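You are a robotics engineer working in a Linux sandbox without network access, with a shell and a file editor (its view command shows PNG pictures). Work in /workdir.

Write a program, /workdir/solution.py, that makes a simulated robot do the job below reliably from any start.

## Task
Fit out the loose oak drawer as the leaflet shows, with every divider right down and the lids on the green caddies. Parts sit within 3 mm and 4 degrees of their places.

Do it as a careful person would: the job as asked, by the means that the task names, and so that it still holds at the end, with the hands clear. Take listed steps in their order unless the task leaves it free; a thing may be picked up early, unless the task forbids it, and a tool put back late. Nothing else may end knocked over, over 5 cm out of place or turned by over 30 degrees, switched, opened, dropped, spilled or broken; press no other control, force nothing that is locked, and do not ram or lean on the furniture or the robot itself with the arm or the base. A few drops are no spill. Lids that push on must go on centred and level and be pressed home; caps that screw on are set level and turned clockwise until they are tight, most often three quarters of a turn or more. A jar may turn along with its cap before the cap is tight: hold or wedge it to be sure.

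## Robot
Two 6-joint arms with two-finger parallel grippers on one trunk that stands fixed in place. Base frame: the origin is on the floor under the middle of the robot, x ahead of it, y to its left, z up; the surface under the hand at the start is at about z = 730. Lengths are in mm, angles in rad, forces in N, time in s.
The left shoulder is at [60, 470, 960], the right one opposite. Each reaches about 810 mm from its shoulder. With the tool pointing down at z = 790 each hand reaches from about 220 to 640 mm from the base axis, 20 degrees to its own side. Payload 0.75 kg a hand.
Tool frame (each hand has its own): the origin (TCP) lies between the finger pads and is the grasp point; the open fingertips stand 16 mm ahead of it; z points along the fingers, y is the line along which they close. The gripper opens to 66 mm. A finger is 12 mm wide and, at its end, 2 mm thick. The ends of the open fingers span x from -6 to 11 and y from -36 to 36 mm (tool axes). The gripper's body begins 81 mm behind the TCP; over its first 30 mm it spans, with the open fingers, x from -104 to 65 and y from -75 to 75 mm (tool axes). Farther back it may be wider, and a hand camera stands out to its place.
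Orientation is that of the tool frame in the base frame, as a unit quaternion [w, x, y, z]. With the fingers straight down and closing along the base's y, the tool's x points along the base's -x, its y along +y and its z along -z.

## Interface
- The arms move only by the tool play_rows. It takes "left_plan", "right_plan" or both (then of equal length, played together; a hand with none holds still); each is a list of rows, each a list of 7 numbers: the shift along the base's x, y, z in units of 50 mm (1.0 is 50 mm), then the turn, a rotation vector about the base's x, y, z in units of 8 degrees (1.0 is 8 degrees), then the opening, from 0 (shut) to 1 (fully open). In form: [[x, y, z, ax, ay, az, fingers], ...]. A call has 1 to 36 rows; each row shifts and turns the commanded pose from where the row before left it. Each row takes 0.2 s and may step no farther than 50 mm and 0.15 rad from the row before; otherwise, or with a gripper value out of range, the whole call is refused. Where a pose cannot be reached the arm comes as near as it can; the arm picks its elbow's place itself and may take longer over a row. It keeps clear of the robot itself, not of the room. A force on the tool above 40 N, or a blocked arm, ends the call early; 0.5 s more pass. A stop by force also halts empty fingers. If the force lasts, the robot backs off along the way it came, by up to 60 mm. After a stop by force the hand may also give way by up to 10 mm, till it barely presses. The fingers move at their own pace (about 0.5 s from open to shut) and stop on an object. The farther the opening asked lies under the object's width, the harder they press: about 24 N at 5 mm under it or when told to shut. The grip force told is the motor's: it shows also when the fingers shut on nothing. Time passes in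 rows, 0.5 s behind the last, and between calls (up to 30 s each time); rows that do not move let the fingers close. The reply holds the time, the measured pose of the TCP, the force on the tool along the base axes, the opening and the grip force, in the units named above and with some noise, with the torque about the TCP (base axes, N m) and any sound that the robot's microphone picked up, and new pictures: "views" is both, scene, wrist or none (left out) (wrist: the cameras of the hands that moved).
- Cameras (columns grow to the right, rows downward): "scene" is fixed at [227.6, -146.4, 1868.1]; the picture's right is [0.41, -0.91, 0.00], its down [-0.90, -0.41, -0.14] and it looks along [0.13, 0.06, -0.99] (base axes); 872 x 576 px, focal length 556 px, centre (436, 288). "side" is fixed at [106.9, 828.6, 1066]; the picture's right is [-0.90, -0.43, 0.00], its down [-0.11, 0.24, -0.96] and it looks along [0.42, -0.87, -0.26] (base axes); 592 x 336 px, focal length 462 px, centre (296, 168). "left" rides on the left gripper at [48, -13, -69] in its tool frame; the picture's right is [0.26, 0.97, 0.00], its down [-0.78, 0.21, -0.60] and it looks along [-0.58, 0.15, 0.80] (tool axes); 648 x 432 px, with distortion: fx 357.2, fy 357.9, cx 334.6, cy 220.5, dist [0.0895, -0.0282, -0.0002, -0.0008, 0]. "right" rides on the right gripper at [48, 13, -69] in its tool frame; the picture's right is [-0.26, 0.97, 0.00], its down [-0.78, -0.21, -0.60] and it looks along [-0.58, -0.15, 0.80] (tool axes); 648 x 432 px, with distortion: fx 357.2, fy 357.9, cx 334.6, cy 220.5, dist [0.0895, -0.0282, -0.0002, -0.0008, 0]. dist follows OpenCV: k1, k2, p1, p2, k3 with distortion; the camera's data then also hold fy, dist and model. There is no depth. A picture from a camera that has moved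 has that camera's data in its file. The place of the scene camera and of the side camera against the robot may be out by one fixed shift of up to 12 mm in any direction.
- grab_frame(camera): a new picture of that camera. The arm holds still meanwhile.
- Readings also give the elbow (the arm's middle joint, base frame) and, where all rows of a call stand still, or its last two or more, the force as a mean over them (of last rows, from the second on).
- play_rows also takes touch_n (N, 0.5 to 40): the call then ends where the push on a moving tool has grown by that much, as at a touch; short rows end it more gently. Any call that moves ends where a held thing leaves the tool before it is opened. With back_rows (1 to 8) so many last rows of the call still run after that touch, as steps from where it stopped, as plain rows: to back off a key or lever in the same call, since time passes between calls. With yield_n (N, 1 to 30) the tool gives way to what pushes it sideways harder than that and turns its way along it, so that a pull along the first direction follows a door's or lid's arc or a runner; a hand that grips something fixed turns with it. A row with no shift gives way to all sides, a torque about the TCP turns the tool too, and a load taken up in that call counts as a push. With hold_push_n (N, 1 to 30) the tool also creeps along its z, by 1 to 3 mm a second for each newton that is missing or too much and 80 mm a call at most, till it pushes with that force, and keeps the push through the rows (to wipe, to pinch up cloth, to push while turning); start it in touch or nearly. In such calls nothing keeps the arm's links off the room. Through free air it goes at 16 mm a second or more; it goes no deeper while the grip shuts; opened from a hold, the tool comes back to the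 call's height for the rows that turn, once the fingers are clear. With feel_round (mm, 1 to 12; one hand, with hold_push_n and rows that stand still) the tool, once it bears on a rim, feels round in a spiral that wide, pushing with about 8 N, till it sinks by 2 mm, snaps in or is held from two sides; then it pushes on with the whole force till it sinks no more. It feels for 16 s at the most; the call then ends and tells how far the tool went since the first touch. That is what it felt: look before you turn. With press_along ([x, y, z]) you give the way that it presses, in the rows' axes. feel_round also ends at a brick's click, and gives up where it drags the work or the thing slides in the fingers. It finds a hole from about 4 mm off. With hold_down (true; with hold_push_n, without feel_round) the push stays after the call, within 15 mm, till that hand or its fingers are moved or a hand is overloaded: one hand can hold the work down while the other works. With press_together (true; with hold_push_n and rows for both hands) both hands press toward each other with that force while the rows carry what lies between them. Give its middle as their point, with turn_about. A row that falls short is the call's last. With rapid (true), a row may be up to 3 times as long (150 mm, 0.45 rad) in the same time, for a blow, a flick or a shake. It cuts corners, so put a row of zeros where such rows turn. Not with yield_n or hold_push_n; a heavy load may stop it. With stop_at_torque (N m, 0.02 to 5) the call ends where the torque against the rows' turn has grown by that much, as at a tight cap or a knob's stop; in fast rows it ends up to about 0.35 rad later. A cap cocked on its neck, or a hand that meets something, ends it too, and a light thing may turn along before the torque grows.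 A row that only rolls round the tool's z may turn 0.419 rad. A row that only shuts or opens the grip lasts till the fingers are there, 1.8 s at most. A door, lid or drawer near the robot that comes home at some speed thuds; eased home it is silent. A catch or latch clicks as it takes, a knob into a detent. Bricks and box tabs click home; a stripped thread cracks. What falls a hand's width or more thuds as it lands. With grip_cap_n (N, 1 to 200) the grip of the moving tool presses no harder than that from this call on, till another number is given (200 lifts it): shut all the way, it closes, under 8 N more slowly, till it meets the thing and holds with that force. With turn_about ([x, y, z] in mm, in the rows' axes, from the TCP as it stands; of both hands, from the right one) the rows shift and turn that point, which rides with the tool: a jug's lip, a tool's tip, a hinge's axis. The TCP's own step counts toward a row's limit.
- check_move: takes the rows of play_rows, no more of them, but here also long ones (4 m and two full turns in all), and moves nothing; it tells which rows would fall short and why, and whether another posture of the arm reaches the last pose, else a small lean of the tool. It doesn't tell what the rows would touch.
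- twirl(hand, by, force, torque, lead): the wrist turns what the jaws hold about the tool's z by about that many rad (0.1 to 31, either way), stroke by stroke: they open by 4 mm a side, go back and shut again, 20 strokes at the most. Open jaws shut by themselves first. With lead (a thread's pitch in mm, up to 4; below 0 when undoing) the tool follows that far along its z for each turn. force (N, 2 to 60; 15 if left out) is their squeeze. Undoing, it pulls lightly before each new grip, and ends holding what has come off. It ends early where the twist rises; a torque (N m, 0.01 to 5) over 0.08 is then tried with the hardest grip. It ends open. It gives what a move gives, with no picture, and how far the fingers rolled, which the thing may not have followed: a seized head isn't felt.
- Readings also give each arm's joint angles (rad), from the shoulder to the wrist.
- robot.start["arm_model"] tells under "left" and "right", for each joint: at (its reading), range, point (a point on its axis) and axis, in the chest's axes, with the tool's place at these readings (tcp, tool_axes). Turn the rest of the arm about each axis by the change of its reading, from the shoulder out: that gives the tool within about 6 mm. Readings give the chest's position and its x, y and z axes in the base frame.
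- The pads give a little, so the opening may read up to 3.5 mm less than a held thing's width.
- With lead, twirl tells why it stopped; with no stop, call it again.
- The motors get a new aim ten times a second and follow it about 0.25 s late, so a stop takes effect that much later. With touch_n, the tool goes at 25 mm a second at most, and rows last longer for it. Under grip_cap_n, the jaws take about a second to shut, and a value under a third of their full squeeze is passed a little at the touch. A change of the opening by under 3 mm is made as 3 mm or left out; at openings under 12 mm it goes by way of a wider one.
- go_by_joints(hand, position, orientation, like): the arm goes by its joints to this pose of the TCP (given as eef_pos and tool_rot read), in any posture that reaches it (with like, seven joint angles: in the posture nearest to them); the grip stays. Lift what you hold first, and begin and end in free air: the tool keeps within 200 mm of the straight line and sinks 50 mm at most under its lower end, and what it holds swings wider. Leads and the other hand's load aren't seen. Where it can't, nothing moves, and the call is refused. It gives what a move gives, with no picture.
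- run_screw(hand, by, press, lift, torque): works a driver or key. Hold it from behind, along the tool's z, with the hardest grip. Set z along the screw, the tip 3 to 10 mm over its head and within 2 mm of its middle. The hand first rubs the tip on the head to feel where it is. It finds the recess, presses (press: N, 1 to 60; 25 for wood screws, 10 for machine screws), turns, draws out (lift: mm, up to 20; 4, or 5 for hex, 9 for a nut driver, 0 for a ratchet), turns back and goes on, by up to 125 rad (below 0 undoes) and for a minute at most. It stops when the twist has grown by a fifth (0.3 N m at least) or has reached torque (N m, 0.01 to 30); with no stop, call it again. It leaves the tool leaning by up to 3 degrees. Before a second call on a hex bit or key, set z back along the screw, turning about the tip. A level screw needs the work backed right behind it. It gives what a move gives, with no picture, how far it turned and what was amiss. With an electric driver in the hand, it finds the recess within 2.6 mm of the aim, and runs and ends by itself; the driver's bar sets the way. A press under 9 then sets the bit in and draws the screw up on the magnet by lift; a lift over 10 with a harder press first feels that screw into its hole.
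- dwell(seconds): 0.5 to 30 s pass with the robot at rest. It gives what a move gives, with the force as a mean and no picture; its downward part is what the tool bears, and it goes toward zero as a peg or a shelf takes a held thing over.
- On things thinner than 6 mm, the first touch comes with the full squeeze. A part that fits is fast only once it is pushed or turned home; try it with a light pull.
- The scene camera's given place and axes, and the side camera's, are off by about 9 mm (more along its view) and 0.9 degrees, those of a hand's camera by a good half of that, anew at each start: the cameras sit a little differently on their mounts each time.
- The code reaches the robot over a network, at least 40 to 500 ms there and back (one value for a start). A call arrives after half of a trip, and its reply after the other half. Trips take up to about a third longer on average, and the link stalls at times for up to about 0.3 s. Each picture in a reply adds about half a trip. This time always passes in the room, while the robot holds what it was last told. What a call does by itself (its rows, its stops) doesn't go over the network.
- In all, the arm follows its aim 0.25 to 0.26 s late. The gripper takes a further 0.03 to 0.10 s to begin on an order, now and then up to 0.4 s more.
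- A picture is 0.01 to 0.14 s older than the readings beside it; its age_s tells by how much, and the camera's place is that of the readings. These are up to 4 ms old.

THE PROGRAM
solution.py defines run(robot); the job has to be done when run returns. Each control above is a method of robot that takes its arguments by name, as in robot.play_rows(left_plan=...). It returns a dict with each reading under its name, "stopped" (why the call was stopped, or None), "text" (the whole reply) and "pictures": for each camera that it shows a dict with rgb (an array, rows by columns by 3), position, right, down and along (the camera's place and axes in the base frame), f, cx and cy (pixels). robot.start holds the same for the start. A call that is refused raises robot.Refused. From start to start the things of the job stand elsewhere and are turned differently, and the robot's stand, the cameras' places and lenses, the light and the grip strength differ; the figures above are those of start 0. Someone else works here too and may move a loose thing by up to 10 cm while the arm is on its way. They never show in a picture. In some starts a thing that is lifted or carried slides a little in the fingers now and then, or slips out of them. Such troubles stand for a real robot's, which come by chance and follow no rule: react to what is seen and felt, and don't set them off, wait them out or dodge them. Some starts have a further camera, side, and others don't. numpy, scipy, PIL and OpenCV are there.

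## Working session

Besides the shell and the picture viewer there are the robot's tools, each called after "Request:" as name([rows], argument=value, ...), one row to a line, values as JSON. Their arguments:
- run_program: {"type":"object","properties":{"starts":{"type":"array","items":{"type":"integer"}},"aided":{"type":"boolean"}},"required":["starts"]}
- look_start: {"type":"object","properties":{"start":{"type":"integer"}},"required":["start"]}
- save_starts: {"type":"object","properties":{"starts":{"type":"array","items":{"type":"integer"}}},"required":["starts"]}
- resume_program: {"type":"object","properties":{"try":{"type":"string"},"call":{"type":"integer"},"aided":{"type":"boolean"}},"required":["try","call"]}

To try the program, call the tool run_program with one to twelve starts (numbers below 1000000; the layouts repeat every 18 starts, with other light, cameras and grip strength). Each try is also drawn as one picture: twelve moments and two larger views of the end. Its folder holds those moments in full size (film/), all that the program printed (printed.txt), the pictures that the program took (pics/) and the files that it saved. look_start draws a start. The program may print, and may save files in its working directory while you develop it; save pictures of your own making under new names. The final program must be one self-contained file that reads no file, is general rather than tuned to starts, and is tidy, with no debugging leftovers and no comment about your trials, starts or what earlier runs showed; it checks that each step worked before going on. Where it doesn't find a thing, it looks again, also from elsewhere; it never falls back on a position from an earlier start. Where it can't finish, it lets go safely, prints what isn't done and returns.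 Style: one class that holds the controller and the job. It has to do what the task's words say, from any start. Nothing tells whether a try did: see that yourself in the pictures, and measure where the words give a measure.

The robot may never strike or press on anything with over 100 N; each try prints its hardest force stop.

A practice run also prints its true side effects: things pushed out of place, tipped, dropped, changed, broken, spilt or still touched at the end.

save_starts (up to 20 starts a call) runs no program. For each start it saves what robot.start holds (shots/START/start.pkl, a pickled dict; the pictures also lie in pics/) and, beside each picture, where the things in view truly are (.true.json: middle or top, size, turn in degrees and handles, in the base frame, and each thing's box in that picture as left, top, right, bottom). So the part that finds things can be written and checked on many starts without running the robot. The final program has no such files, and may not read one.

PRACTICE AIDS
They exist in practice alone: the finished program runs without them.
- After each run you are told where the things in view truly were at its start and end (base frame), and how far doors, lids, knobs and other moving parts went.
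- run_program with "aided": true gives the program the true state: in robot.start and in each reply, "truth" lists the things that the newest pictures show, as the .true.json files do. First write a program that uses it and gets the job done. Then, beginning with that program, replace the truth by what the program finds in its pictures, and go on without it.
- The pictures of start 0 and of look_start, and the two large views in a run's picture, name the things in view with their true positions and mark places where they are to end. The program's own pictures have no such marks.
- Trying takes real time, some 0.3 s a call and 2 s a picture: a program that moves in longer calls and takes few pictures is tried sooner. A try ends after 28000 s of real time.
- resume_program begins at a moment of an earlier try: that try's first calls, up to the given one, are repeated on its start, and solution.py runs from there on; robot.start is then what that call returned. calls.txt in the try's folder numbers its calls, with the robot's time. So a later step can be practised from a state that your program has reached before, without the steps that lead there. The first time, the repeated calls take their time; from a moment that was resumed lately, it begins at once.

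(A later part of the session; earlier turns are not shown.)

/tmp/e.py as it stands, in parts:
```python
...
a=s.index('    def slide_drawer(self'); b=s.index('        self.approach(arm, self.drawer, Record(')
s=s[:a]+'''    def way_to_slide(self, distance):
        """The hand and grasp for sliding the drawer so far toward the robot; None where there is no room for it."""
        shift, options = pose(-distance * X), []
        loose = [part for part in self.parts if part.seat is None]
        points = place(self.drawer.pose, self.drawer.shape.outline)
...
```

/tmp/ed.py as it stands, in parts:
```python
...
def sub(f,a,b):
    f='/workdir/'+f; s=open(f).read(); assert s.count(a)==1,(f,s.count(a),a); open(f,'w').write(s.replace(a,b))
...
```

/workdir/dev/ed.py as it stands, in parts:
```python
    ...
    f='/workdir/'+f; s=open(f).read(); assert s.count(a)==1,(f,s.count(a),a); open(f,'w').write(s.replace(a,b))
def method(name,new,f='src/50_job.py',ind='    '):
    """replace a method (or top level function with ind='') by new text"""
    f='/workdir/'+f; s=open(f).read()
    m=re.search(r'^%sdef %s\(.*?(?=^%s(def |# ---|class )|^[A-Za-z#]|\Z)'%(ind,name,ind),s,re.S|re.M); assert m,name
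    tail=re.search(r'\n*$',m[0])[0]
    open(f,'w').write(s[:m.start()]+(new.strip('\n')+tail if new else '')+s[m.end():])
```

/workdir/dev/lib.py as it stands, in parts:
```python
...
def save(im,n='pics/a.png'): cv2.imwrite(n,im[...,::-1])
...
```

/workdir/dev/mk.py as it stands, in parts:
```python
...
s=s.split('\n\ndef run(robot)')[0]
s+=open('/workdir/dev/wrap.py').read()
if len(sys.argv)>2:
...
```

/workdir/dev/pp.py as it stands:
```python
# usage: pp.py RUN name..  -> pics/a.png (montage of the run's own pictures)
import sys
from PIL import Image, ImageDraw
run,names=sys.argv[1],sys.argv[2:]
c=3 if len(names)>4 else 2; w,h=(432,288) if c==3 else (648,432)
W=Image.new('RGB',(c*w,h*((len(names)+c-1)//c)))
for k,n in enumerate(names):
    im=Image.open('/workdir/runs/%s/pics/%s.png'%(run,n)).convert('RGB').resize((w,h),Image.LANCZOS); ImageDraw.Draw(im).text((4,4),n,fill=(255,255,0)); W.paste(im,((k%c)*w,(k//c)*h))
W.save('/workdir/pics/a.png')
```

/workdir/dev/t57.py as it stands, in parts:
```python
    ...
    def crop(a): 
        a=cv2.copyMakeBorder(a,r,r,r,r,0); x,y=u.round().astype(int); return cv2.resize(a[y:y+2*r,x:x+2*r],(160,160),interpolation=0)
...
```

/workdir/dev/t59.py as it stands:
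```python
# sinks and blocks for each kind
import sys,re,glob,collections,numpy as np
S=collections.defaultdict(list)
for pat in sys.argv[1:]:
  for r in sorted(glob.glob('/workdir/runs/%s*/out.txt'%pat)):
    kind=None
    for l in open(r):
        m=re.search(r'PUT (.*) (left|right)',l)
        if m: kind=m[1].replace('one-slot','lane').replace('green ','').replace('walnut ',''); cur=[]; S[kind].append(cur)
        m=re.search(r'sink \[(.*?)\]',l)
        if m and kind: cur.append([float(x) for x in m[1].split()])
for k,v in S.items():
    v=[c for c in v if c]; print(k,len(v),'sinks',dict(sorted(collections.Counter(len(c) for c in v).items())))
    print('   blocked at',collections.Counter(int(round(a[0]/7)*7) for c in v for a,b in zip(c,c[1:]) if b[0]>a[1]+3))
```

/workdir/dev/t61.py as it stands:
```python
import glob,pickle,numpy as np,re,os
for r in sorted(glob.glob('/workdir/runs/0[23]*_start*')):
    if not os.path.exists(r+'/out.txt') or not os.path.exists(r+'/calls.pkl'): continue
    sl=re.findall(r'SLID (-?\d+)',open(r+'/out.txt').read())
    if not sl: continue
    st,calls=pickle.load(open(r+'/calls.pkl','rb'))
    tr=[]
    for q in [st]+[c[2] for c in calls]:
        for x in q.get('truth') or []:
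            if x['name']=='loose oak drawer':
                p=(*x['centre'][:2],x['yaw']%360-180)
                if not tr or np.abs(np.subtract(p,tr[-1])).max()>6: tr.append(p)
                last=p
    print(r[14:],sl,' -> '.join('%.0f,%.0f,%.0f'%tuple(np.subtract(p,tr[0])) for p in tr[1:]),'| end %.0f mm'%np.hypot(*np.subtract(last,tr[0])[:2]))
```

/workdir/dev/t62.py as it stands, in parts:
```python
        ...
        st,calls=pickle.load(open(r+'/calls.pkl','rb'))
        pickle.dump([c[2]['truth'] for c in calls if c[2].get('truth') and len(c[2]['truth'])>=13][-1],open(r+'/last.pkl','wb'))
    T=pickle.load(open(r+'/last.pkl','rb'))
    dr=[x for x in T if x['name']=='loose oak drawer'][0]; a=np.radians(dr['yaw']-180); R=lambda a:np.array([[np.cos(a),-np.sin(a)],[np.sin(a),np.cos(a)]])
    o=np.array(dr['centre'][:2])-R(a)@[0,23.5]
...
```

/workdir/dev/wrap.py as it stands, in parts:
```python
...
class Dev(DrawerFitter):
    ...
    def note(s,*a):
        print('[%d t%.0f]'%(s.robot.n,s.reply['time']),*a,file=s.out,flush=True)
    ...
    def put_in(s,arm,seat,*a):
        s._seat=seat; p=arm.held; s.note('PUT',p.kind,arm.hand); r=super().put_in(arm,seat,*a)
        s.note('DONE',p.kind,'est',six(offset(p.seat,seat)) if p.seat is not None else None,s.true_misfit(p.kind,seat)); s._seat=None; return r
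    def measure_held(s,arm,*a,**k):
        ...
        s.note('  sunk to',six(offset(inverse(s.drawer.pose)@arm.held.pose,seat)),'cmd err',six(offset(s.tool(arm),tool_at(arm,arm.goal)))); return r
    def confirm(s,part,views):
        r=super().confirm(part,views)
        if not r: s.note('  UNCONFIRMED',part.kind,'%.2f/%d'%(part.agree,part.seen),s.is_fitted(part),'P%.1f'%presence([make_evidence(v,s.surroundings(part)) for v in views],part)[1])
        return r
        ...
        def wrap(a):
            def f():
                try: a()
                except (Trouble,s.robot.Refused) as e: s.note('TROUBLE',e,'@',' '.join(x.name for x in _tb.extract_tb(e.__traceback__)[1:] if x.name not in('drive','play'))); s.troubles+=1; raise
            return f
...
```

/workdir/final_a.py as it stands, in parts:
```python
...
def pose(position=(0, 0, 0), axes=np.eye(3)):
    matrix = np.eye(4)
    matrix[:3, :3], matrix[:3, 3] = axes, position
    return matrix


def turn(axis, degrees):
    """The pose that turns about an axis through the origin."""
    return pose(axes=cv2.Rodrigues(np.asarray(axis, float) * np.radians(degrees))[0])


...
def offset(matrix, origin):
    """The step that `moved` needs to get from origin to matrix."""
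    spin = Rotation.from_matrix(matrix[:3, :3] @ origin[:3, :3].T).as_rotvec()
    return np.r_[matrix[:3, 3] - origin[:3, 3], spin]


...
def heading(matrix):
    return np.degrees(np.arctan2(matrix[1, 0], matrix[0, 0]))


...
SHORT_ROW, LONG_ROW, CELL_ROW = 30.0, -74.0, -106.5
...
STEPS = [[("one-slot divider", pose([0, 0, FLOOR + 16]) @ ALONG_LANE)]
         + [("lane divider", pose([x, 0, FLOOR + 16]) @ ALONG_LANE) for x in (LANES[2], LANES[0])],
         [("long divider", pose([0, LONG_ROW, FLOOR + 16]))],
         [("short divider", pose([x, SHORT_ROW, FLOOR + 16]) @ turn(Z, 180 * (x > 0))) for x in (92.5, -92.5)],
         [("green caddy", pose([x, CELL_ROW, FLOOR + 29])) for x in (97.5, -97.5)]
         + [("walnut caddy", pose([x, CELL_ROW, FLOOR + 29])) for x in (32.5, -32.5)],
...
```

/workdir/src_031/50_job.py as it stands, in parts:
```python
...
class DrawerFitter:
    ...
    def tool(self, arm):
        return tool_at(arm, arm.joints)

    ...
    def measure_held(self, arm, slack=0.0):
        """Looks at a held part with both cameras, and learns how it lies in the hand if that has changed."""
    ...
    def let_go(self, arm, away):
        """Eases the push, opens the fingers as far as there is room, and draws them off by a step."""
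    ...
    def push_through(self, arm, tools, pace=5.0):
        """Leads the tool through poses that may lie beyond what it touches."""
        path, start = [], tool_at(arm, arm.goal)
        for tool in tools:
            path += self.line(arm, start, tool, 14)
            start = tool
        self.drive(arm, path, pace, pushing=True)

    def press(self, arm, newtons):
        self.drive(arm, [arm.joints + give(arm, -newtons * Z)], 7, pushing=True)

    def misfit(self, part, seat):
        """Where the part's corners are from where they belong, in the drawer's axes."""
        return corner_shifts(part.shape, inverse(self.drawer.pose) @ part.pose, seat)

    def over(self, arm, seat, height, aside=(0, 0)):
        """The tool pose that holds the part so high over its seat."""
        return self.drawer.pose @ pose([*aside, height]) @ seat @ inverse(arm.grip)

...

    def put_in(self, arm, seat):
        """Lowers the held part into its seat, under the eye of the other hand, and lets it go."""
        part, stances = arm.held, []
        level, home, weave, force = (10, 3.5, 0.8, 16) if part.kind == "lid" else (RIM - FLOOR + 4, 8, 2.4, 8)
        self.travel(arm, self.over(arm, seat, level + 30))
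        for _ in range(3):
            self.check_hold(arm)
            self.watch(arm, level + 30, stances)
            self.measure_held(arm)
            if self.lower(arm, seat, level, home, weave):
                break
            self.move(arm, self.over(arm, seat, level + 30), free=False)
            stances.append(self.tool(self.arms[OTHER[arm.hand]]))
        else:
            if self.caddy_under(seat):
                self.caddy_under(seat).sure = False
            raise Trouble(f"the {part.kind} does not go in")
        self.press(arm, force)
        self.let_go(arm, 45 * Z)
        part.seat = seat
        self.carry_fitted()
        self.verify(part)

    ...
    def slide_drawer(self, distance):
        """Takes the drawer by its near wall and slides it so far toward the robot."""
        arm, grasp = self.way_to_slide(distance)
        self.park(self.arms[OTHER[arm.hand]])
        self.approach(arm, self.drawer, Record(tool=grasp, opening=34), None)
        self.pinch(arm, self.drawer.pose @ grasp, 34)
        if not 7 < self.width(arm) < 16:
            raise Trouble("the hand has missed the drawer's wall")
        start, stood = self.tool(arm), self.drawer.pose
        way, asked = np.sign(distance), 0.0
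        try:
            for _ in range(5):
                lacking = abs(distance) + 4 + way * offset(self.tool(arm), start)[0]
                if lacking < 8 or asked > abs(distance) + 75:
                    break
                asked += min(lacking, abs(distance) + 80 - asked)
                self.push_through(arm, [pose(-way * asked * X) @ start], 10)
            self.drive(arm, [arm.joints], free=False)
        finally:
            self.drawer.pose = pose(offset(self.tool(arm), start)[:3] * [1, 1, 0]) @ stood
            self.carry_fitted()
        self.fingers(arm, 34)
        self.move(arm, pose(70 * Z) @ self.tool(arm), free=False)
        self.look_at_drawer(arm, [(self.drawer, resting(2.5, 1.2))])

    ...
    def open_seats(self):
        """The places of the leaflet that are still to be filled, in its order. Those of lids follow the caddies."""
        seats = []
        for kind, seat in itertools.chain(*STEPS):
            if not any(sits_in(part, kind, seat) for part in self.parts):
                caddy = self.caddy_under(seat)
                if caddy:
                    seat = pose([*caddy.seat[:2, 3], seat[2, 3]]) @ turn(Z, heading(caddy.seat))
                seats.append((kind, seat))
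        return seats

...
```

```bash
cd /workdir && rm -f runs/*/last.pkl && python3 - <<'EOF'
s=open('dev/t62.py').read()
s=s.replace("""pickle.dump([c[2]['truth'] for c in calls if c[2].get('truth') and len(c[2]['truth'])>=13][-1],open(r+'/last.pkl','wb'))""",
"""pickle.dump(([c[2]['truth'] for c in calls[-40:] if c[2].get('truth') and sum('caddy' in x['name'] for x in c[2]['truth'])==6 and any('oak drawer' in x['name'] for x in c[2]['truth'])] or [None])[-1],open(r+'/last.pkl','wb'))""")
s=s.replace("    dr=[x for","    if T is None: continue\n    dr=[x for")
open('dev/t62.py','w').write(s)
EOF
timeout 550 python3 dev/t62.py '02[3-9]' '03?'
```

```text
023_start18 -0.4, 1.7 | -1.4,-1.3 | -0.4, 0.7 | -1.4, 0.7 | -0.4, 1.7 | -2.4, 0.7 | lid dist [1.8 2.5]
023_start19 -1.5, 1.2 | -1.4,-0.6 | -1.2,-1.5 |  0.3, 1.5 | -1.5, 1.2 |  0.2, 0.5 | lid dist [1.9 0.6]
023_start20 -0.3,-0.5 | -2.3,-1.1 | -1.3,-1.7 |  0.7, 0.7 | -1.3,-1.5 |  0.7, 0.7 | lid dist [2. 1.]
023_start21 -0.4, 0.7 |  1.6,-1.3 | -0.4,-1.3 | -0.4,-0.3 | -0.4, 0.7 | -0.4, 0.7 | lid dist [0.9 0.8]
024_start23 -1.1, 1.1 | -0.1,-0.8 | -1.1, 1.3 | -2.0,-0.6 | -2.1, 0.1 | -1.0,-0.6 | lid dist [2.1 1.2]
024_start24  0.5,-0.3 | -1.5,-1.3 |  0.5, 0.7 | -1.5,-1.3 |  0.5,-0.3 | -1.5,-0.3 | lid dist [0.6 1.5]
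024_start25 -0.9, 0.7 | -0.9,-0.4 |  1.1,-0.4 |  1.1, 2.5 | -1.9, 0.7 |  1.1, 2.5 | lid dist [2.  2.7]
025_start22 -0.3,-0.2 | -2.3,-1.3 | -1.3, 0.5 | -2.3,-1.6 | -1.3, 0.8 | -2.3,-1.6 | lid dist [1.5 2.8]
025_start27 -0.3, 1.1 | -1.3,-0.9 | -1.3,-0.9 | -0.2, 1.0 |  0.7, 1.0 | -0.1, 2.0 | lid dist [1.3 2. ]
025_start28 -0.0,-2.0 |  1.0, 0.6 | -0.8,-1.1 |  0.4,-0.5 | -0.0,-2.0 |  0.3, 0.5 | lid dist [2.  0.5]
025_start33 -0.8,-1.7 |  1.2,-0.9 |  0.2,-0.1 |  1.2,-1.3 | -1.8,-1.7 |  0.2,-1.3 | lid dist [2.4 1.3]
026_start29 -1.2, 1.3 | -1.2,-1.6 | -1.2,-0.6 | -1.2,-1.5 | -2.2, 1.3 | -1.2,-1.5 | lid dist [2.6 1.9]
026_start30  1.7, 0.2 | -0.3,-1.6 | -1.3,-1.4 | -0.3, 1.8 |  2.7, 0.2 | -1.3, 2.8 | lid dist [2.7 3.1]
026_start32 -1.2,-1.4 | -1.2,-1.2 | -1.2,-1.0 |  0.8, 0.2 | -2.2,-1.4 | -0.2, 0.2 | lid dist [2.6 0.3]
028_start44 -0.9,-1.7 |  1.3,-1.0 | -0.6, 0.3 | -1.5, 1.6 | -1.9,-1.7 | -1.5, 1.6 | lid dist [2.6 2.2]
028_start49  0.3,-1.2 | -0.7,-1.5 | -1.8, 0.2 |  0.2, 2.0 | -0.7,-1.2 |  1.2, 2.0 | lid dist [1.4 2.3]
028_start53 -1.2, 0.2 | -1.2, 0.2 | -0.2,-1.8 |  0.8, 1.2 | -1.2,-0.8 | -0.2, 1.2 | lid dist [1.4 1.2]
029_start38  0.3,-0.7 |  0.3,-1.7 | -0.7,-0.7 | -1.7,-0.7 |  0.3,-0.7 | -1.7,-0.7 | lid dist [0.8 1.8]
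029_start40 -0.7,-0.5 |  0.5, 1.3 | -0.6,-0.8 |  0.6, 1.0 | -1.7,-0.4 |  1.6, 1.0 | lid dist [1.7 1.9]
029_start45 -0.8,-0.3 | -1.8,-1.6 | -1.8,-1.8 | -1.8,-1.1 | -0.8,-0.3 | -2.8,-0.1 | lid dist [0.9 2.8]
029_start52 -0.1, 0.5 |  0.9, 0.3 | -0.1,-0.9 | -0.1,-0.1 | -0.1,-0.5 | -0.1,-0.1 | lid dist [0.5 0.2]
030_start36  0.7,-0.3 | -1.3,-1.3 | -0.3, 1.7 | -1.3,-0.3 |  0.7,-1.3 | -1.3,-1.3 | lid dist [1.4 1.9]
030_start37 -2.1,-0.4 | -2.4, 0.9 | -2.2,-0.8 | -1.8,-1.6 | -2.2,-1.4 | -1.7,-0.6 | lid dist [2.6 1.8]
030_start39 -1.1,-0.9 |  0.0,-1.7 | -0.0, 0.6 | -0.8,-1.2 | -1.0,-1.9 | -0.8,-2.2 | lid dist [2.2 2.4]
030_start41 -0.4,-1.9 | -0.3, 0.1 | -2.3,-1.9 | -1.3, 1.1 | -0.3,-0.9 | -2.3, 1.1 | lid dist [0.9 2.5]
033_start61  0.2, 1.1 |  0.2, 1.8 |  0.2, 0.6 |  0.2, 0.3 |  0.2, 1.1 |  0.2, 0.3 | lid dist [1.1 0.4]
033_start62  2.3, 1.2 |  0.4, 0.4 | -1.5,-1.4 | -1.5,-0.1 |  2.3, 1.2 | -1.5,-1.1 | lid dist [2.6 1.8]
033_start66 -0.2,-1.8 | -0.2,-1.6 | -1.2,-1.4 |  0.8,-0.2 | -1.2,-2.8 |  0.8,-0.2 | lid dist [3.  0.9]
033_start68 -0.3, 1.4 | -2.3,-0.5 | -1.3,-1.3 | -1.3,-2.2 | -0.3, 1.4 | -2.3,-2.2 | lid dist [1.5 3.2]
mean [[-0.4, -0.1, -0.0], [-0.6, -0.7, -0.0], [-0.8, -0.6, 0.0], [-0.5, 0.0, -0.1], [-0.7, -0.3, -0.0], [-0.7, 0.1, -0.1]]
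sd [[0.9, 1.1, 0.4], [1.2, 1.0, 0.5], [0.8, 1.0, 0.5], [1.1, 1.2, 0.5], [1.2, 1.2, 0.5], [1.2, 1.3, 0.7]]
max yaw [1.1 1.2 1.  1.1 1.1 2.1]
lid-caddy [-0.2 -0.1  0. ] [0.6 0.6 0.4]
```

```bash
cd /workdir && python3 - <<'EOF'
exec(open('dev/ed.py').read())
sub('src/50_job.py',
"""        way, asked = np.sign(distance), 0.0
""","""        way, asked, aside = np.sign(distance), 0.0, 0.0
""")
sub('src/50_job.py',
"""                lacking = abs(distance) + 4 + way * offset(self.tool(arm), start)[0]
""","""                gone = offset(self.tool(arm), start)
                lacking = abs(distance) + 4 + way * gone[0]
""")
sub('src/50_job.py',
"""                self.push_through(arm, [pose(-way * asked * X) @ start], 10)
""","""                aside = np.clip(aside + self.home[1, 3] - stood[1, 3] - gone[1], -30, 30)    # the arm gives sideways
                self.push_through(arm, [pose([-way * asked, aside, 0]) @ start], 10)
""")
sub('src/50_job.py',
"""        \"\"\"The places of the leaflet that are still to be filled, in its order. Those of lids follow the caddies.\"\"\"
""","""        \"\"\"The places of the leaflet that are still to be filled, in its order. A caddy has some play in its cell,
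        so its lid is aimed halfway between it and the middle of the cell.\"\"\"
""")
sub('src/50_job.py',
"""                    seat = pose([*caddy.seat[:2, 3], seat[2, 3]]) @ turn(Z, heading(caddy.seat))
""","""                    seat = pose([*(caddy.seat + seat)[:2, 3] / 2, seat[2, 3]]) @ turn(Z, heading(caddy.seat))
""")
EOF
diff -r src_031 src; python3 dev/mk.py x0 && awk 'length>120{print FILENAME": "FNR}' src/*.py
```

```text
diff -r src_031/50_job.py src/50_job.py
695c695
<         way, asked = np.sign(distance), 0.0
---
>         way, asked, aside = np.sign(distance), 0.0, 0.0
698c698,699
<                 lacking = abs(distance) + 4 + way * offset(self.tool(arm), start)[0]
---
>                 gone = offset(self.tool(arm), start)
>                 lacking = abs(distance) + 4 + way * gone[0]
702c703,704
<                 self.push_through(arm, [pose(-way * asked * X) @ start], 10)
---
>                 aside = np.clip(aside + self.home[1, 3] - stood[1, 3] - gone[1], -30, 30)    # the arm gives sideways
>                 self.push_through(arm, [pose([-way * asked, aside, 0]) @ start], 10)
742c744,745
<         """The places of the leaflet that are still to be filled, in its order. Those of lids follow the caddies."""
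---
>         """The places of the leaflet that are still to be filled, in its order. A caddy has some play in its cell,
>         so its lid is aimed halfway between it and the middle of the cell."""
748c751
<                     seat = pose([*caddy.seat[:2, 3], seat[2, 3]]) @ turn(Z, heading(caddy.seat))
---
>                     seat = pose([*(caddy.seat + seat)[:2, 3] / 2, seat[2, 3]]) @ turn(Z, heading(caddy.seat))
```

Request:
run_program(starts=[70,73,80,81], aided=true)

```text
start 70: the program ran to its end; ended at 1387 s after 585 calls; force stops 0; side effects: none; picture: runs/034_start70/film.png
truly, at the start (base frame, mm): lane divider middle [517.0, 275.0, 759.0], turned 0.0 degrees; one-slot divider middle [517.0, 165.0, 759.0], turned 0.0 degrees; lane divider middle [517.0, 220.0, 759.0], turned 0.0 degrees; long walnut divider middle [476.0, 351.0, 755.0], turned 171.0 degrees; short walnut divider middle [557.0, -290.0, 755.0], turned 124.0 degrees; short walnut divider middle [630.0, -375.0, 759.0], turned 0.0 degrees; painted caddy middle [346.0, -289.0, 768.0], turned 98.0 degrees; walnut caddy middle [673.0, -435.0, 768.0], turned 164.0 degrees; walnut caddy middle [373.0, -420.0, 768.0], turned -122.0 degrees; painted caddy middle [570.0, -521.0, 768.0], turned -89.0 degrees; caddy lid middle [410.0, -563.0, 752.0], turned -119.0 degrees; caddy lid middle [594.0, -434.0, 754.0], turned 105.0 degrees; loose oak drawer middle [520.0, -74.0, 789.0], turned -180.0 degrees; drawer kit board middle [525.0, -90.0, 741.0], turned -90.0 degrees
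truly, at the end (base frame, mm): lane divider middle [458.0, -91.0, 765.0], turned -89.0 degrees; one-slot divider middle [523.0, -89.0, 765.0], turned -89.0 degrees; lane divider middle [588.0, -88.0, 765.0], turned -89.0 degrees; long walnut divider middle [525.0, -163.0, 765.0], turned -179.0 degrees; short walnut divider middle [615.0, -58.0, 765.0], turned -179.0 degrees; short walnut divider middle [429.0, -62.0, 765.0], turned 1.0 degrees; painted caddy middle [427.0, -198.0, 778.0], turned -179.0 degrees; walnut caddy middle [491.0, -198.0, 778.0], turned -178.0 degrees; walnut caddy middle [558.0, -193.0, 778.0], turned -179.0 degrees; painted caddy middle [624.0, -192.0, 778.0], turned 1.0 degrees; caddy lid middle [427.0, -198.0, 815.0], turned -178.0 degrees; caddy lid middle [625.0, -192.0, 815.0], turned -179.0 degrees
truly, parts that move: way bar (green end pushed in: it drives in; red: o slides from -5 (shut) to 5 (open) mm: 5 at the start, 5 to 5 on the way, 5 at the end; electric cross screwdriver shaft turns from 0 (shut) to 360 (open) degrees: 0 at the start, 0 to 0 on the way, 0 at the end
The drawer is fitted out.

start 73: the program ran to its end; ended at 1447 s after 579 calls; force stops 0; side effects: none; picture: runs/034_start73/film.png
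truly, at the start (base frame, mm): lane divider middle [517.0, 375.0, 759.0], turned 0.0 degrees; one-slot divider middle [517.0, 265.0, 759.0], turned 0.0 degrees; lane divider middle [517.0, 320.0, 759.0], turned 0.0 degrees; long walnut divider middle [517.0, 430.0, 759.0], turned 0.0 degrees; short walnut divider middle [697.0, -201.0, 755.0], turned 130.0 degrees; short walnut divider middle [573.0, -289.0, 755.0], turned 50.0 degrees; painted caddy middle [399.0, -407.0, 768.0], turned -150.0 degrees; walnut caddy middle [394.0, -240.0, 768.0], turned 65.0 degrees; walnut caddy middle [532.0, -206.0, 768.0], turned -160.0 degrees; painted caddy middle [472.0, -288.0, 768.0], turned -93.0 degrees; caddy lid middle [498.0, -439.0, 754.0], turned 52.0 degrees; caddy lid middle [595.0, -375.0, 754.0], turned -82.0 degrees; loose oak drawer middle [520.0, 26.0, 789.0], turned -180.0 degrees; drawer kit board middle [525.0, 10.0, 741.0], turned -90.0 degrees
truly, at the end (base frame, mm): lane divider middle [465.0, -2.0, 765.0], turned -89.0 degrees; one-slot divider middle [530.0, -1.0, 765.0], turned -89.0 degrees; lane divider middle [594.0, 0.0, 765.0], turned -89.0 degrees; long walnut divider middle [531.0, -75.0, 765.0], turned 1.0 degrees; short walnut divider middle [436.0, 27.0, 765.0], turned 1.0 degrees; short walnut divider middle [621.0, 31.0, 765.0], turned -179.0 degrees; painted caddy middle [433.0, -110.0, 778.0], turned -88.0 degrees; walnut caddy middle [499.0, -109.0, 778.0], turned 1.0 degrees; walnut caddy middle [563.0, -108.0, 778.0], turned -179.0 degrees; painted caddy middle [628.0, -107.0, 778.0], turned 91.0 degrees; caddy lid middle [627.0, -108.0, 815.0], turned -179.0 degrees; caddy lid middle [432.0, -111.0, 815.0], turned -178.0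 degrees
truly, parts that move: way bar (green end pushed in: it drives in; red: o slides from -5 (shut) to 5 (open) mm: 5 at the start, 5 to 5 on the way, 5 at the end; electric cross screwdriver shaft turns from 0 (shut) to 360 (open) degrees: 0 at the start, 0 to 0 on the way, 0 at the end
Trouble: the long divider has turned too far in the left hand.
The drawer is fitted out.

start 80: the program ran to its end; ended at 1380 s after 540 calls; force stops 0; side effects: none; picture: runs/034_start80/film.png
truly, at the start (base frame, mm): lane divider middle [517.0, 375.0, 759.0], turned 0.0 degrees; one-slot divider middle [517.0, 265.0, 759.0], turned 0.0 degrees; lane divider middle [517.0, 320.0, 759.0], turned 0.0 degrees; long walnut divider middle [454.0, 468.0, 755.0], turned -15.0 degrees; short walnut divider middle [623.0, -179.0, 755.0], turned 174.0 degrees; short walnut divider middle [630.0, -275.0, 759.0], turned 0.0 degrees; painted caddy middle [383.0, -269.0, 768.0], turned -41.0 degrees; walnut caddy middle [690.0, -340.0, 768.0], turned -128.0 degrees; walnut caddy middle [485.0, -231.0, 768.0], turned -116.0 degrees; painted caddy middle [562.0, -468.0, 765.0], turned 8.0 degrees; caddy lid middle [363.0, -384.0, 754.0], turned 25.0 degrees; caddy lid middle [588.0, -349.0, 754.0], turned 46.0 degrees; loose oak drawer middle [520.0, 25.0, 789.0], turned 180.0 degrees; drawer kit board middle [525.0, 10.0, 741.0], turned -90.0 degrees
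truly, at the end (base frame, mm): lane divider middle [470.0, 9.0, 765.0], turned -96.0 degrees; one-slot divider middle [536.0, 2.0, 765.0], turned -96.0 degrees; lane divider middle [600.0, -4.0, 765.0], turned -96.0 degrees; long walnut divider middle [527.0, -71.0, 765.0], turned -6.0 degrees; short walnut divider middle [630.0, 22.0, 765.0], turned 173.0 degrees; short walnut divider middle [446.0, 42.0, 765.0], turned -6.0 degrees; painted caddy middle [425.0, -92.0, 778.0], turned 84.0 degrees; walnut caddy middle [492.0, -99.0, 778.0], turned 174.0 degrees; walnut caddy middle [555.0, -107.0, 778.0], turned -7.0 degrees; painted caddy middle [620.0, -115.0, 778.0], turned 173.0 degrees; caddy lid middle [425.0, -92.0, 815.0], turned 174.0 degrees; caddy lid middle [619.0, -114.0, 815.0], turned 82.0 degrees
truly, parts that move: way bar (green end pushed in: it drives in; red: o slides from -5 (shut) to 5 (open) mm: 5 at the start, 5 to 5 on the way, 5 at the end; electric cross screwdriver shaft turns from 0 (shut) to 360 (open) degrees: 0 at the start, 0 to 0 on the way, 0 at the end
Trouble: the right hand has missed the lid.
The drawer is fitted out.

start 81: the program ran to its end; ended at 1361 s after 549 calls; force stops 0; side effects: none; picture: runs/034_start81/film.png
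truly, at the start (base frame, mm): lane divider middle [567.0, 325.0, 759.0], turned 0.0 degrees; one-slot divider middle [567.0, 215.0, 759.0], turned 0.0 degrees; lane divider middle [567.0, 270.0, 759.0], turned 0.0 degrees; long walnut divider middle [567.0, 380.0, 759.0], turned 0.0 degrees; short walnut divider middle [706.0, -234.0, 755.0], turned -6.0 degrees; short walnut divider middle [736.0, -334.0, 755.0], turned 70.0 degrees; painted caddy middle [514.0, -238.0, 768.0], turned -85.0 degrees; walnut caddy middle [394.0, -351.0, 768.0], turned 169.0 degrees; walnut caddy middle [422.0, -459.0, 768.0], turned 67.0 degrees; painted caddy middle [481.0, -335.0, 768.0], turned 177.0 degrees; caddy lid middle [553.0, -511.0, 752.0], turned 116.0 degrees; caddy lid middle [638.0, -404.0, 754.0], turned 20.0 degrees; loose oak drawer middle [570.0, -25.0, 789.0], turned -180.0 degrees; drawer kit board middle [575.0, -40.0, 741.0], turned -90.0 degrees
truly, at the end (base frame, mm): lane divider middle [522.0, -48.0, 765.0], turned -88.0 degrees; one-slot divider middle [588.0, -45.0, 765.0], turned -88.0 degrees; lane divider middle [652.0, -43.0, 765.0], turned -88.0 degrees; long walnut divider middle [590.0, -119.0, 765.0], turned -178.0 degrees; short walnut divider middle [678.0, -12.0, 765.0], turned -178.0 degrees; short walnut divider middle [494.0, -19.0, 765.0], turned 2.0 degrees; painted caddy middle [493.0, -156.0, 778.0], turned -178.0 degrees; walnut caddy middle [557.0, -155.0, 778.0], turned 92.0 degrees; walnut caddy middle [623.0, -152.0, 778.0], turned -88.0 degrees; painted caddy middle [688.0, -147.0, 778.0], turned -178.0 degrees; caddy lid middle [687.0, -148.0, 815.0], turned -178.0 degrees; caddy lid middle [492.0, -157.0, 815.0],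 turned 92.0 degrees
truly, parts that move: way bar (green end pushed in: it drives in; red: o slides from -5 (shut) to 5 (open) mm: 5 at the start, 5 to 5 on the way, 5 at the end; electric cross screwdriver shaft turns from 0 (shut) to 360 (open) degrees: 0 at the start, 0 to 0 on the way, 0 at the end
The drawer is fitted out.
```

```bash
cd /workdir; sed -i "s#runs/0\[23\]\*_start\*')#runs/%s*_start*'%__import__('sys').argv[1])#" dev/t61.py; timeout 200 python3 dev/t61.py 034; timeout 200 python3 dev/t62.py 034; timeout 60 python3 dev/t59.py 034; grep -h "TROUBLE\|UNCONF" runs/034*/out.txt | cut -c1-200
```

```text
034_start70 ['120', '-116'] -116,-8,-2 -> -9,12,0 -> -1,10,1 | end 9 mm
034_start73 ['119', '-32', '-81'] -111,5,1 -> -123,4,2 -> -105,3,6 -> -91,4,5 -> -81,1,3 -> -19,-10,3 -> 6,-4,1 | end 9 mm
034_start80 ['120', '-33', '-87'] -112,-8,-2 -> -122,-8,-4 -> -104,-5,-4 -> -87,-2,-4 -> -12,-9,-4 -> 18,0,-6 | end 18 mm
034_start81 ['130', '-128'] -127,-12,-2 -> -12,14,-2 -> 14,4,2 | end 17 mm
034_start70 -0.9, 0.0 | -1.9,-1.3 |  0.2, 2.3 |  1.2, 1.9 | -0.9, 0.0 |  2.2, 1.9 | lid dist [0.9 2.9]
034_start73 -1.0,-0.8 | -0.0,-1.1 | -1.0,-1.3 | -1.0,-1.6 | -2.1,-1.8 | -2.0,-2.6 | lid dist [2.7 3.3]
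034_start80 -2.2, 1.3 |  0.2, 1.4 | -1.3, 0.2 | -0.9,-0.9 | -2.2, 1.3 | -2.0,-0.0 | lid dist [2.6 2. ]
034_start81 -0.9,-0.6 | -1.9,-1.9 | -0.9,-1.3 | -0.7, 1.3 | -2.0,-1.6 | -1.8, 0.4 | lid dist [2.5 1.8]
mean [[-1.3, -0.0, 0.2], [-0.9, -0.7, 0.2], [-0.8, -0.0, -0.3], [-0.4, 0.2, -0.3], [-1.8, -0.5, 0.4], [-0.9, -0.1, -0.6]]
sd [[0.5, 0.8, 0.4], [1.0, 1.3, 0.4], [0.6, 1.5, 0.4], [0.9, 1.5, 0.4], [0.5, 1.3, 0.4], [1.8, 1.6, 0.8]]
max yaw [0.9 0.8 0.9 0.9 0.9 1.9]
lid-caddy [-0.5 -0.4  0. ] [0.7 0.7 0.5]
lane divider 12 sinks {4: 8, 5: 2, 8: 2}
   blocked at Counter({49: 8, 42: 2})
long divider 5 sinks {4: 2, 5: 2, 7: 1}
   blocked at Counter({49: 5, 35: 2, 21: 1})
short divider 8 sinks {4: 5, 5: 2, 7: 1}
   blocked at Counter({49: 5})
caddy 16 sinks {4: 14, 5: 2}
   blocked at Counter({35: 2})
lid 8 sinks {1: 6, 2: 2}
   blocked at Counter({7: 2})
[190 t519] TROUBLE the long divider has turned too far in the left hand @ fill_all fill fill put_in put_in lower check_reach
[574 t1430]   UNCONFIRMED lid 0.43/7 True P-0.2
[575 t1434]   UNCONFIRMED lid 0.86/7 True P0.1
[485 t1236] TROUBLE the right hand has missed the lid @ fill_all fill fill take note_hold note_hold
[543 t1339]   UNCONFIRMED lid 0.00/0 True P0.0
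[543 t1339]   UNCONFIRMED short divider 1.00/11 True P0.9
[544 t1343]   UNCONFIRMED lid 0.00/0 True P0.0
```

```bash
cd /workdir && for r in 034_start70 034_start73 034_start80 034_start81; do echo == $r; grep -n "DONE green\|PUT lid\|DONE lid\|SLID" runs/$r/out.txt | cut -c1-130; done; awk '/PUT lid/{f=1} f' runs/034_start73/out.txt | grep "PUT\|sink\|sunk\|  est\|DONE" | cut -c1-170
```

```text
== 034_start70
270:[294 t761] SLID 120 drawn 117 yaw -2.0
326:[351 t882] SLID -116 drawn -3 yaw 1.1
418:[425 t1036] DONE green caddy est [ 0.3  1.7 -0.1 -0.3 -0.   0.3] TRUE [0.3 2.3 0. ] yaw 1.0 tilt 0.0
459:[453 t1098] DONE green caddy est [-1.  -1.3  0.1  0.2 -0.2  0.2] TRUE [-0.8 -2.3  0. ] yaw 0.0 tilt 0.0
556:[534 t1271] PUT lid right
574:[549 t1297] DONE lid est [ 1.4  1.3  0.6  0.2 -0.  -0.2] TRUE [2.1 1.4 0.5] yaw -0.3 tilt 0.0
579:[560 t1321] PUT lid right
607:[581 t1366] DONE lid est [-0.2  0.8  0.7  0.1  0.1  0.1] TRUE [-0.3  0.3  0.5] yaw 0.8 tilt 0.0
== 034_start73
62:[80 t248] SLID 119 drawn 122 yaw 2.5
323:[327 t870] SLID -32 drawn 80 yaw 3.0
405:[395 t1036] DONE green caddy est [-1.6 -1.3 -0.1  0.1 -0.1 -0.1] TRUE [-2.3 -3.2  0. ] yaw 0.0 tilt 0.0
446:[428 t1102] DONE green caddy est [-0.5 -0.9 -0.2 -0.  -0.3 -0. ] TRUE [-1.5 -1.   0. ] yaw -1.0 tilt 0.0
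533:[503 t1280] PUT lid right
561:[526 t1326] DONE lid est [-0.7 -1.2  0.6 -0.1 -0.1  0.3] TRUE [-1.5 -1.5  0.5] yaw 0.1 tilt 0.0
566:[538 t1349] PUT lid right
584:[554 t1383] DONE lid est [-1.2 -0.9  0.9  0.4 -0.1  0.7] TRUE [-2.2 -0.5  0.5] yaw 0.0 tilt 0.0
588:[571 t1417] SLID -81 drawn -10 yaw 1.4
== 034_start80
76:[93 t313] SLID 120 drawn 123 yaw -3.2
259:[263 t732] SLID -33 drawn 87 yaw -3.5
371:[351 t933] DONE green caddy est [ 0.9  1.   0.  -0.2  0.1 -0.6] TRUE [1.7 1.6 0. ] yaw -1.0 tilt 0.0
412:[384 t1013] DONE green caddy est [-0.3 -0.  -0.1 -0.1 -0.1 -0.2] TRUE [-0.7 -0.2  0. ] yaw 0.0 tilt 0.0
499:[459 t1189] PUT lid right
517:[475 t1217] DONE lid est [-0.7 -1.   0.8 -0.3  0.2  0.2] TRUE [-0.7 -0.   0.5] yaw 0.6 tilt 0.0
530:[502 t1281] PUT lid right
548:[517 t1318] DONE lid est [-1.4  1.8  0.5  0.1  0.1  0.1] TRUE [-1.6  1.8  0.5] yaw 0.2 tilt 0.0
552:[536 t1357] SLID -87 drawn -15 yaw -5.9
== 034_start81
19:[40 t166] SLID 130 drawn 128 yaw -2.5
376:[369 t943] DONE green caddy est [-1.5  0.5 -0.1  0.  -0.2 -0.1] TRUE [-1.9 -0.7  0. ] yaw -1.0 tilt 0.0
417:[402 t1024] DONE green caddy est [ 0.2 -0.5 -0.1  0.  -0.2 -0.1] TRUE [-0.  -0.5  0. ] yaw 0.0 tilt 0.0
504:[477 t1196] PUT lid right
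522:[493 t1224] DONE lid est [-0.1  0.8  0.8  0.   0.2  0.1] TRUE [-1.1 -0.   0.5] yaw 0.1 tilt 0.0
527:[511 t1271] SLID -128 drawn -19 yaw 1.9
532:[524 t1291] PUT lid right
550:[539 t1324] DONE lid est [-1.2 -0.7  0.6  0.1 -0.   0.3] TRUE [-2.3 -1.3  0.5] yaw 0.1 tilt 0.0
[503 t1280] PUT lid right
[506 t1294]     est [-7.   2.9 37.8 -1.2  2.6  0.7] TRUE [-7.3  2.8 37.5] yaw 0.1 tilt 3.0 grip [-0.2  0.4 -0.4  0.3 -1.9 -0. ]
[509 t1298]     est [-0.8  0.4 16.1  0.5  0.6 -0.5] TRUE [-1.4 -0.5 15.5] yaw -0.9 tilt 0.0 grip [-0.3  0.3 -0.2  0.5 -2.2  0.4]
[511 t1301]   sink [10.  -3.   0.8] from [-0.3  0.3 10.6  0.1  0.1  0.2]
[512 t1305]   sunk to [ 3.6 -1.   5.8  0.1 -1.2  0.5] cmd err [ 3.1 -0.9  8.6  0.1 -1.2  0.5]
[513 t1306]     est [ 4.7 -0.8  6.4  0.  -3.   0.4] TRUE [ 3.5 -1.8  5.5] yaw 0.1 tilt 6.0 grip [-0.3  0.3 -0.2  0.5 -2.2  0.4]
[516 t1309]     est [ 1.2 -0.3 15.3 -0.5 -3.1  0.5] TRUE [ 0.5 -0.6 14.5] yaw 0.1 tilt 5.0 grip [ 0.8  0.3 -0.2  0.3  0.8  0.4]
[519 t1313]   sink [11.8 -3.   1.4] from [ 0.1  0.7 13.6  0.2 -0.1  0.1]
[520 t1318]   sunk to [ 0.4 -1.7  1.5 -0.  -0.3  0.3] cmd err [ 0.4 -1.7  4.4  0.  -0.3  0.3]
[521 t1318]     est [-0.3 -1.2  1.1  0.2  0.2  0.5] TRUE [-0.5 -1.5  0.5] yaw 0.1 tilt 0.0 grip [ 0.8  0.3 -0.2  0.3  0.8  0.4]
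[526 t1326] DONE lid est [-0.7 -1.2  0.6 -0.1 -0.1  0.3] TRUE [-1.5 -1.5  0.5] yaw 0.1 tilt 0.0
[538 t1349] PUT lid right
[542 t1365]     est [ 2.2  2.1 42.6 -1.   2.2  6.6] TRUE [ 1.   3.3 41.5] yaw 6.0 tilt 1.0 grip [-1.   0.2  2.5 -0.1 -0.7 -6.5]
[544 t1368]     est [-1.7 -0.6 13.1  0.2  0.7 -0.2] TRUE [-3.2  0.6 12.5] yaw 0.0 tilt 1.0 grip [-1.5  0.1  2.6  0.4 -1.  -5.9]
[547 t1372]   sink [10.  -3.   0.8] from [-2.5  0.6  8.9 -0.1  0.3  0.4]
[548 t1376]   sunk to [-0.  -0.8  1.4  0.1 -0.1  0.1] cmd err [-0.1 -0.9  4.4  0.1 -0.1  0.1]
[549 t1377]     est [-0.9 -0.7  1.   0.4  0.   0.9] TRUE [-1.2  0.5  0.5] yaw 1.0 tilt 0.0 grip [-1.5  0.1  2.6  0.4 -1.  -5.9]
[554 t1383] DONE lid est [-1.2 -0.9  0.9  0.4 -0.1  0.7] TRUE [-2.2 -0.5  0.5] yaw 0.0 tilt 0.0
```

```bash
cd /workdir && ls start0/pics; python3 -c "
from PIL import Image
im=Image.open('start0/pics/000_scene.png'); print(im.size); im.crop((300,100,760,440)).resize((1150,850),Image.LANCZOS).save('pics/a.png')"
```

```text
000_left.json
000_left.png
000_right.json
000_right.png
000_scene.json
000_scene.png
000_side.json
000_side.png
(872, 576)
```

View /workdir/pics/a.png

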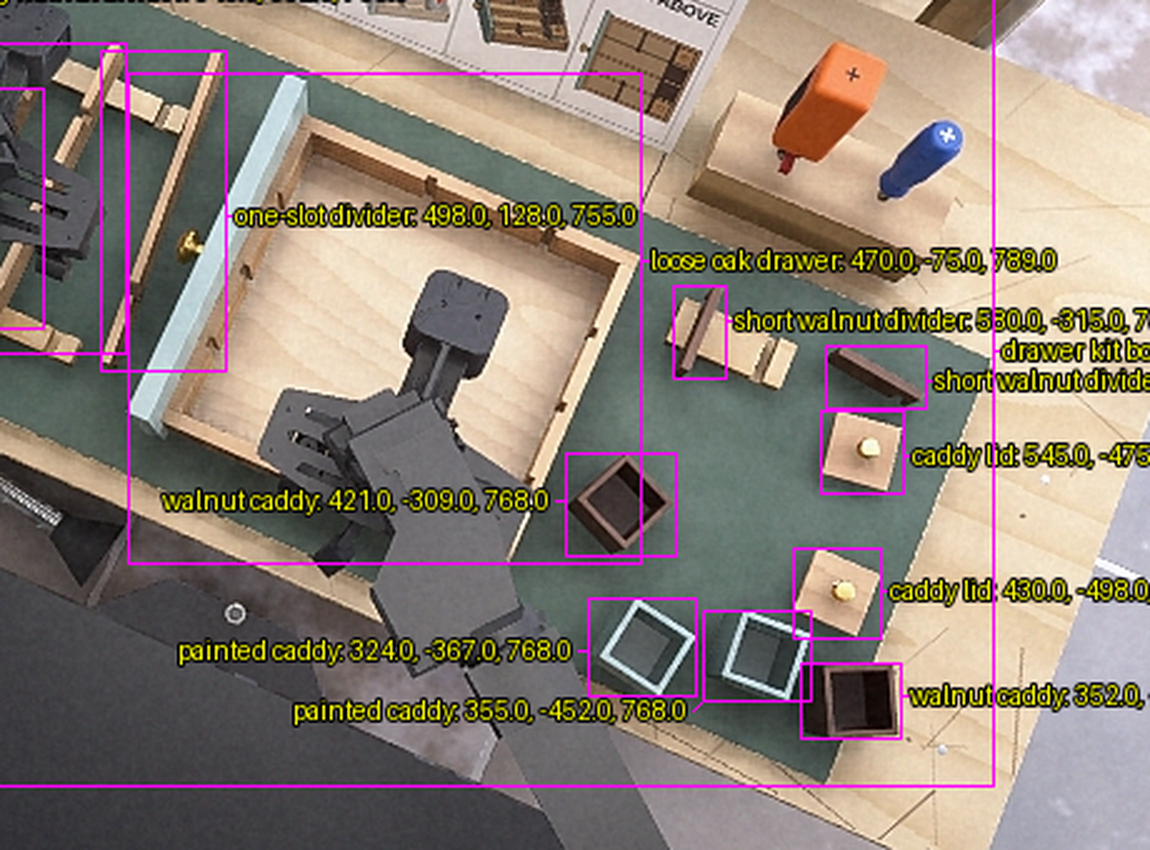

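```bash
cd /workdir && python3 - <<'EOF'
exec(open('dev/ed.py').read())
sub('src/50_job.py',
"""        \"\"\"The places of the leaflet that are still to be filled, in its order. A caddy has some play in its cell,
        so its lid is aimed halfway between it and the middle of the cell.\"\"\"
""","""        \"\"\"The places of the leaflet that are still to be filled, in its order. Those of lids follow the caddies.\"\"\"
""")
sub('src/50_job.py',
"""pose([*(caddy.seat + seat)[:2, 3] / 2, seat[2, 3]])""","""pose([*caddy.seat[:2, 3], seat[2, 3]])""")
sub('src/50_job.py',
"""    def put_in(self, arm, seat):
""","""    def centre_lid(self, arm, seat):
        \"\"\"Eases a lid that is on, and with it the caddy, to the middle of their cell; gives its seat there.\"\"\"
        middles = [pose(where[:3, 3], seat[:3, :3]) for _, where in STEPS[-1]]
        seat, aside = min(middles, key=lambda middle: np.linalg.norm(middle - seat)), np.zeros(2)
        for attempt in range(4):
            off = self.misfit(arm.held, seat).mean(0)[:2]
            if np.linalg.norm(off) < 1.4:
                break
            aside -= 0.5 * off * bool(attempt)
            self.push_through(arm, [self.over(arm, seat, height, aside) for height in (3, -3)], 7)
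            self.measure_held(arm, 1.0)
        return seat

    def put_in(self, arm, seat):
""")
sub('src/50_job.py',
"""        self.press(arm, force)
        self.let_go(arm, 45 * Z)
""","""        if part.kind == "lid":
            seat = self.centre_lid(arm, seat)
        self.press(arm, force)
        self.let_go(arm, 45 * Z)
""")
s=open('dev/wrap.py').read()
s=s.replace("    def confirm(s,part,views):","""    def centre_lid(s,arm,seat):
        s._seat=pose([97.5*np.sign(seat[0,3]),CELL_ROW,seat[2,3]],seat[:3,:3]); s.note('  CENTRE from',s.misfit(arm.held,s._seat).mean(0)); r=super().centre_lid(arm,seat)
        s.note('  CENTRED',s.misfit(arm.held,r).mean(0)); return r
    def confirm(s,part,views):""")
s=s.replace("s.note('DONE',p.kind,'est'","seat=s._seat; s.note('DONE',p.kind,'est'")
open('dev/wrap.py','w').write(s)
EOF
diff -r src_031 src | head -60; python3 dev/mk.py x0 && awk 'length>120{print FILENAME": "FNR}' src/*.py; cat dev/x10.py; ls runs/034_start73/cp_s11*; head -30 dev/dry.py | cut -c1-200
```

```text
diff -r src_031/50_job.py src/50_job.py
629a630,642
>     def centre_lid(self, arm, seat):
>         """Eases a lid that is on, and with it the caddy, to the middle of their cell; gives its seat there."""
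>         middles = [pose(where[:3, 3], seat[:3, :3]) for _, where in STEPS[-1]]
>         seat, aside = min(middles, key=lambda middle: np.linalg.norm(middle - seat)), np.zeros(2)
>         for attempt in range(4):
>             off = self.misfit(arm.held, seat).mean(0)[:2]
>             if np.linalg.norm(off) < 1.4:
>                 break
>             aside -= 0.5 * off * bool(attempt)
>             self.push_through(arm, [self.over(arm, seat, height, aside) for height in (3, -3)], 7)
>             self.measure_held(arm, 1.0)
>         return seat
> 
646a660,661
>         if part.kind == "lid":
>             seat = self.centre_lid(arm, seat)
695c710
<         way, asked = np.sign(distance), 0.0
---
>         way, asked, aside = np.sign(distance), 0.0, 0.0
698c713,714
<                 lacking = abs(distance) + 4 + way * offset(self.tool(arm), start)[0]
---
>                 gone = offset(self.tool(arm), start)
>                 lacking = abs(distance) + 4 + way * gone[0]
702c718,719
<                 self.push_through(arm, [pose(-way * asked * X) @ start], 10)
---
>                 aside = np.clip(aside + self.home[1, 3] - stood[1, 3] - gone[1], -30, 30)    # the arm gives sideways
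>                 self.push_through(arm, [pose([-way * asked, aside, 0]) @ start], 10)
def main(d):
    for _ in range(N):
        if not d.attempt(lambda: d.fill(*d.open_seats()[0])): break
N=2
runs/034_start73/cp_s11_493.pkl
# planner dry run on true layouts
exec(open('dev/lib.py').read())
import time
def fitter(s):
    st=pickle.load(open(f'shots/{s}/start.pkl','rb')); d=DrawerFitter(Record(start=st)); T=truth(s)
    d.board=[t for t in T if t.kind=='board'][0]; d.drawer=[t for t in T if t.kind=='drawer'][0]; d.home=d.drawer.pose
    d.parts=[t for t in T if t.kind in KIT]
    for p in d.parts:
        if p.tilt>50: p.pose=p.pose@turn(X,p.tilt)
    return d
if __name__=='__main__' and sys.argv[0].endswith('dry.py'):
  for s in map(int,sys.argv[1:]):
    d=fitter(s); line=[]; t0=time.time()
    for _ in range(30):
        if not d.open_seats(): break
        kind,seat=d.open_seats()[0]; p=d.plan(kind,seat)
        if p.cost==np.inf:
            line.append(kind[:2]+' NONE'); q=[q for q in d.parts if q.kind==kind and q.seat is None][0]; q.seat=seat
        elif p.slide: line.append('<%d>'%p.slide); d.drawer.pose=pose(-p.slide*X)@d.drawer.pose
        else:
            p.part.seat=p.seat; g=d.grasps[kind][p.route[0][1]]; sk=np.degrees(np.linalg.norm(offset(p.way.tool,g.pose)[3:]))
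            if p.cost>2.5: line.append('%s %s %.1f%s'%(kind[:2],''.join(h[0] for h,_ in p.route),p.cost,'*%.0f'%sk if sk>1 else ''))
        d.carry_fitted()
    print(s,' | '.join(line),'%.0fs'%(time.time()-t0),flush=True)
```

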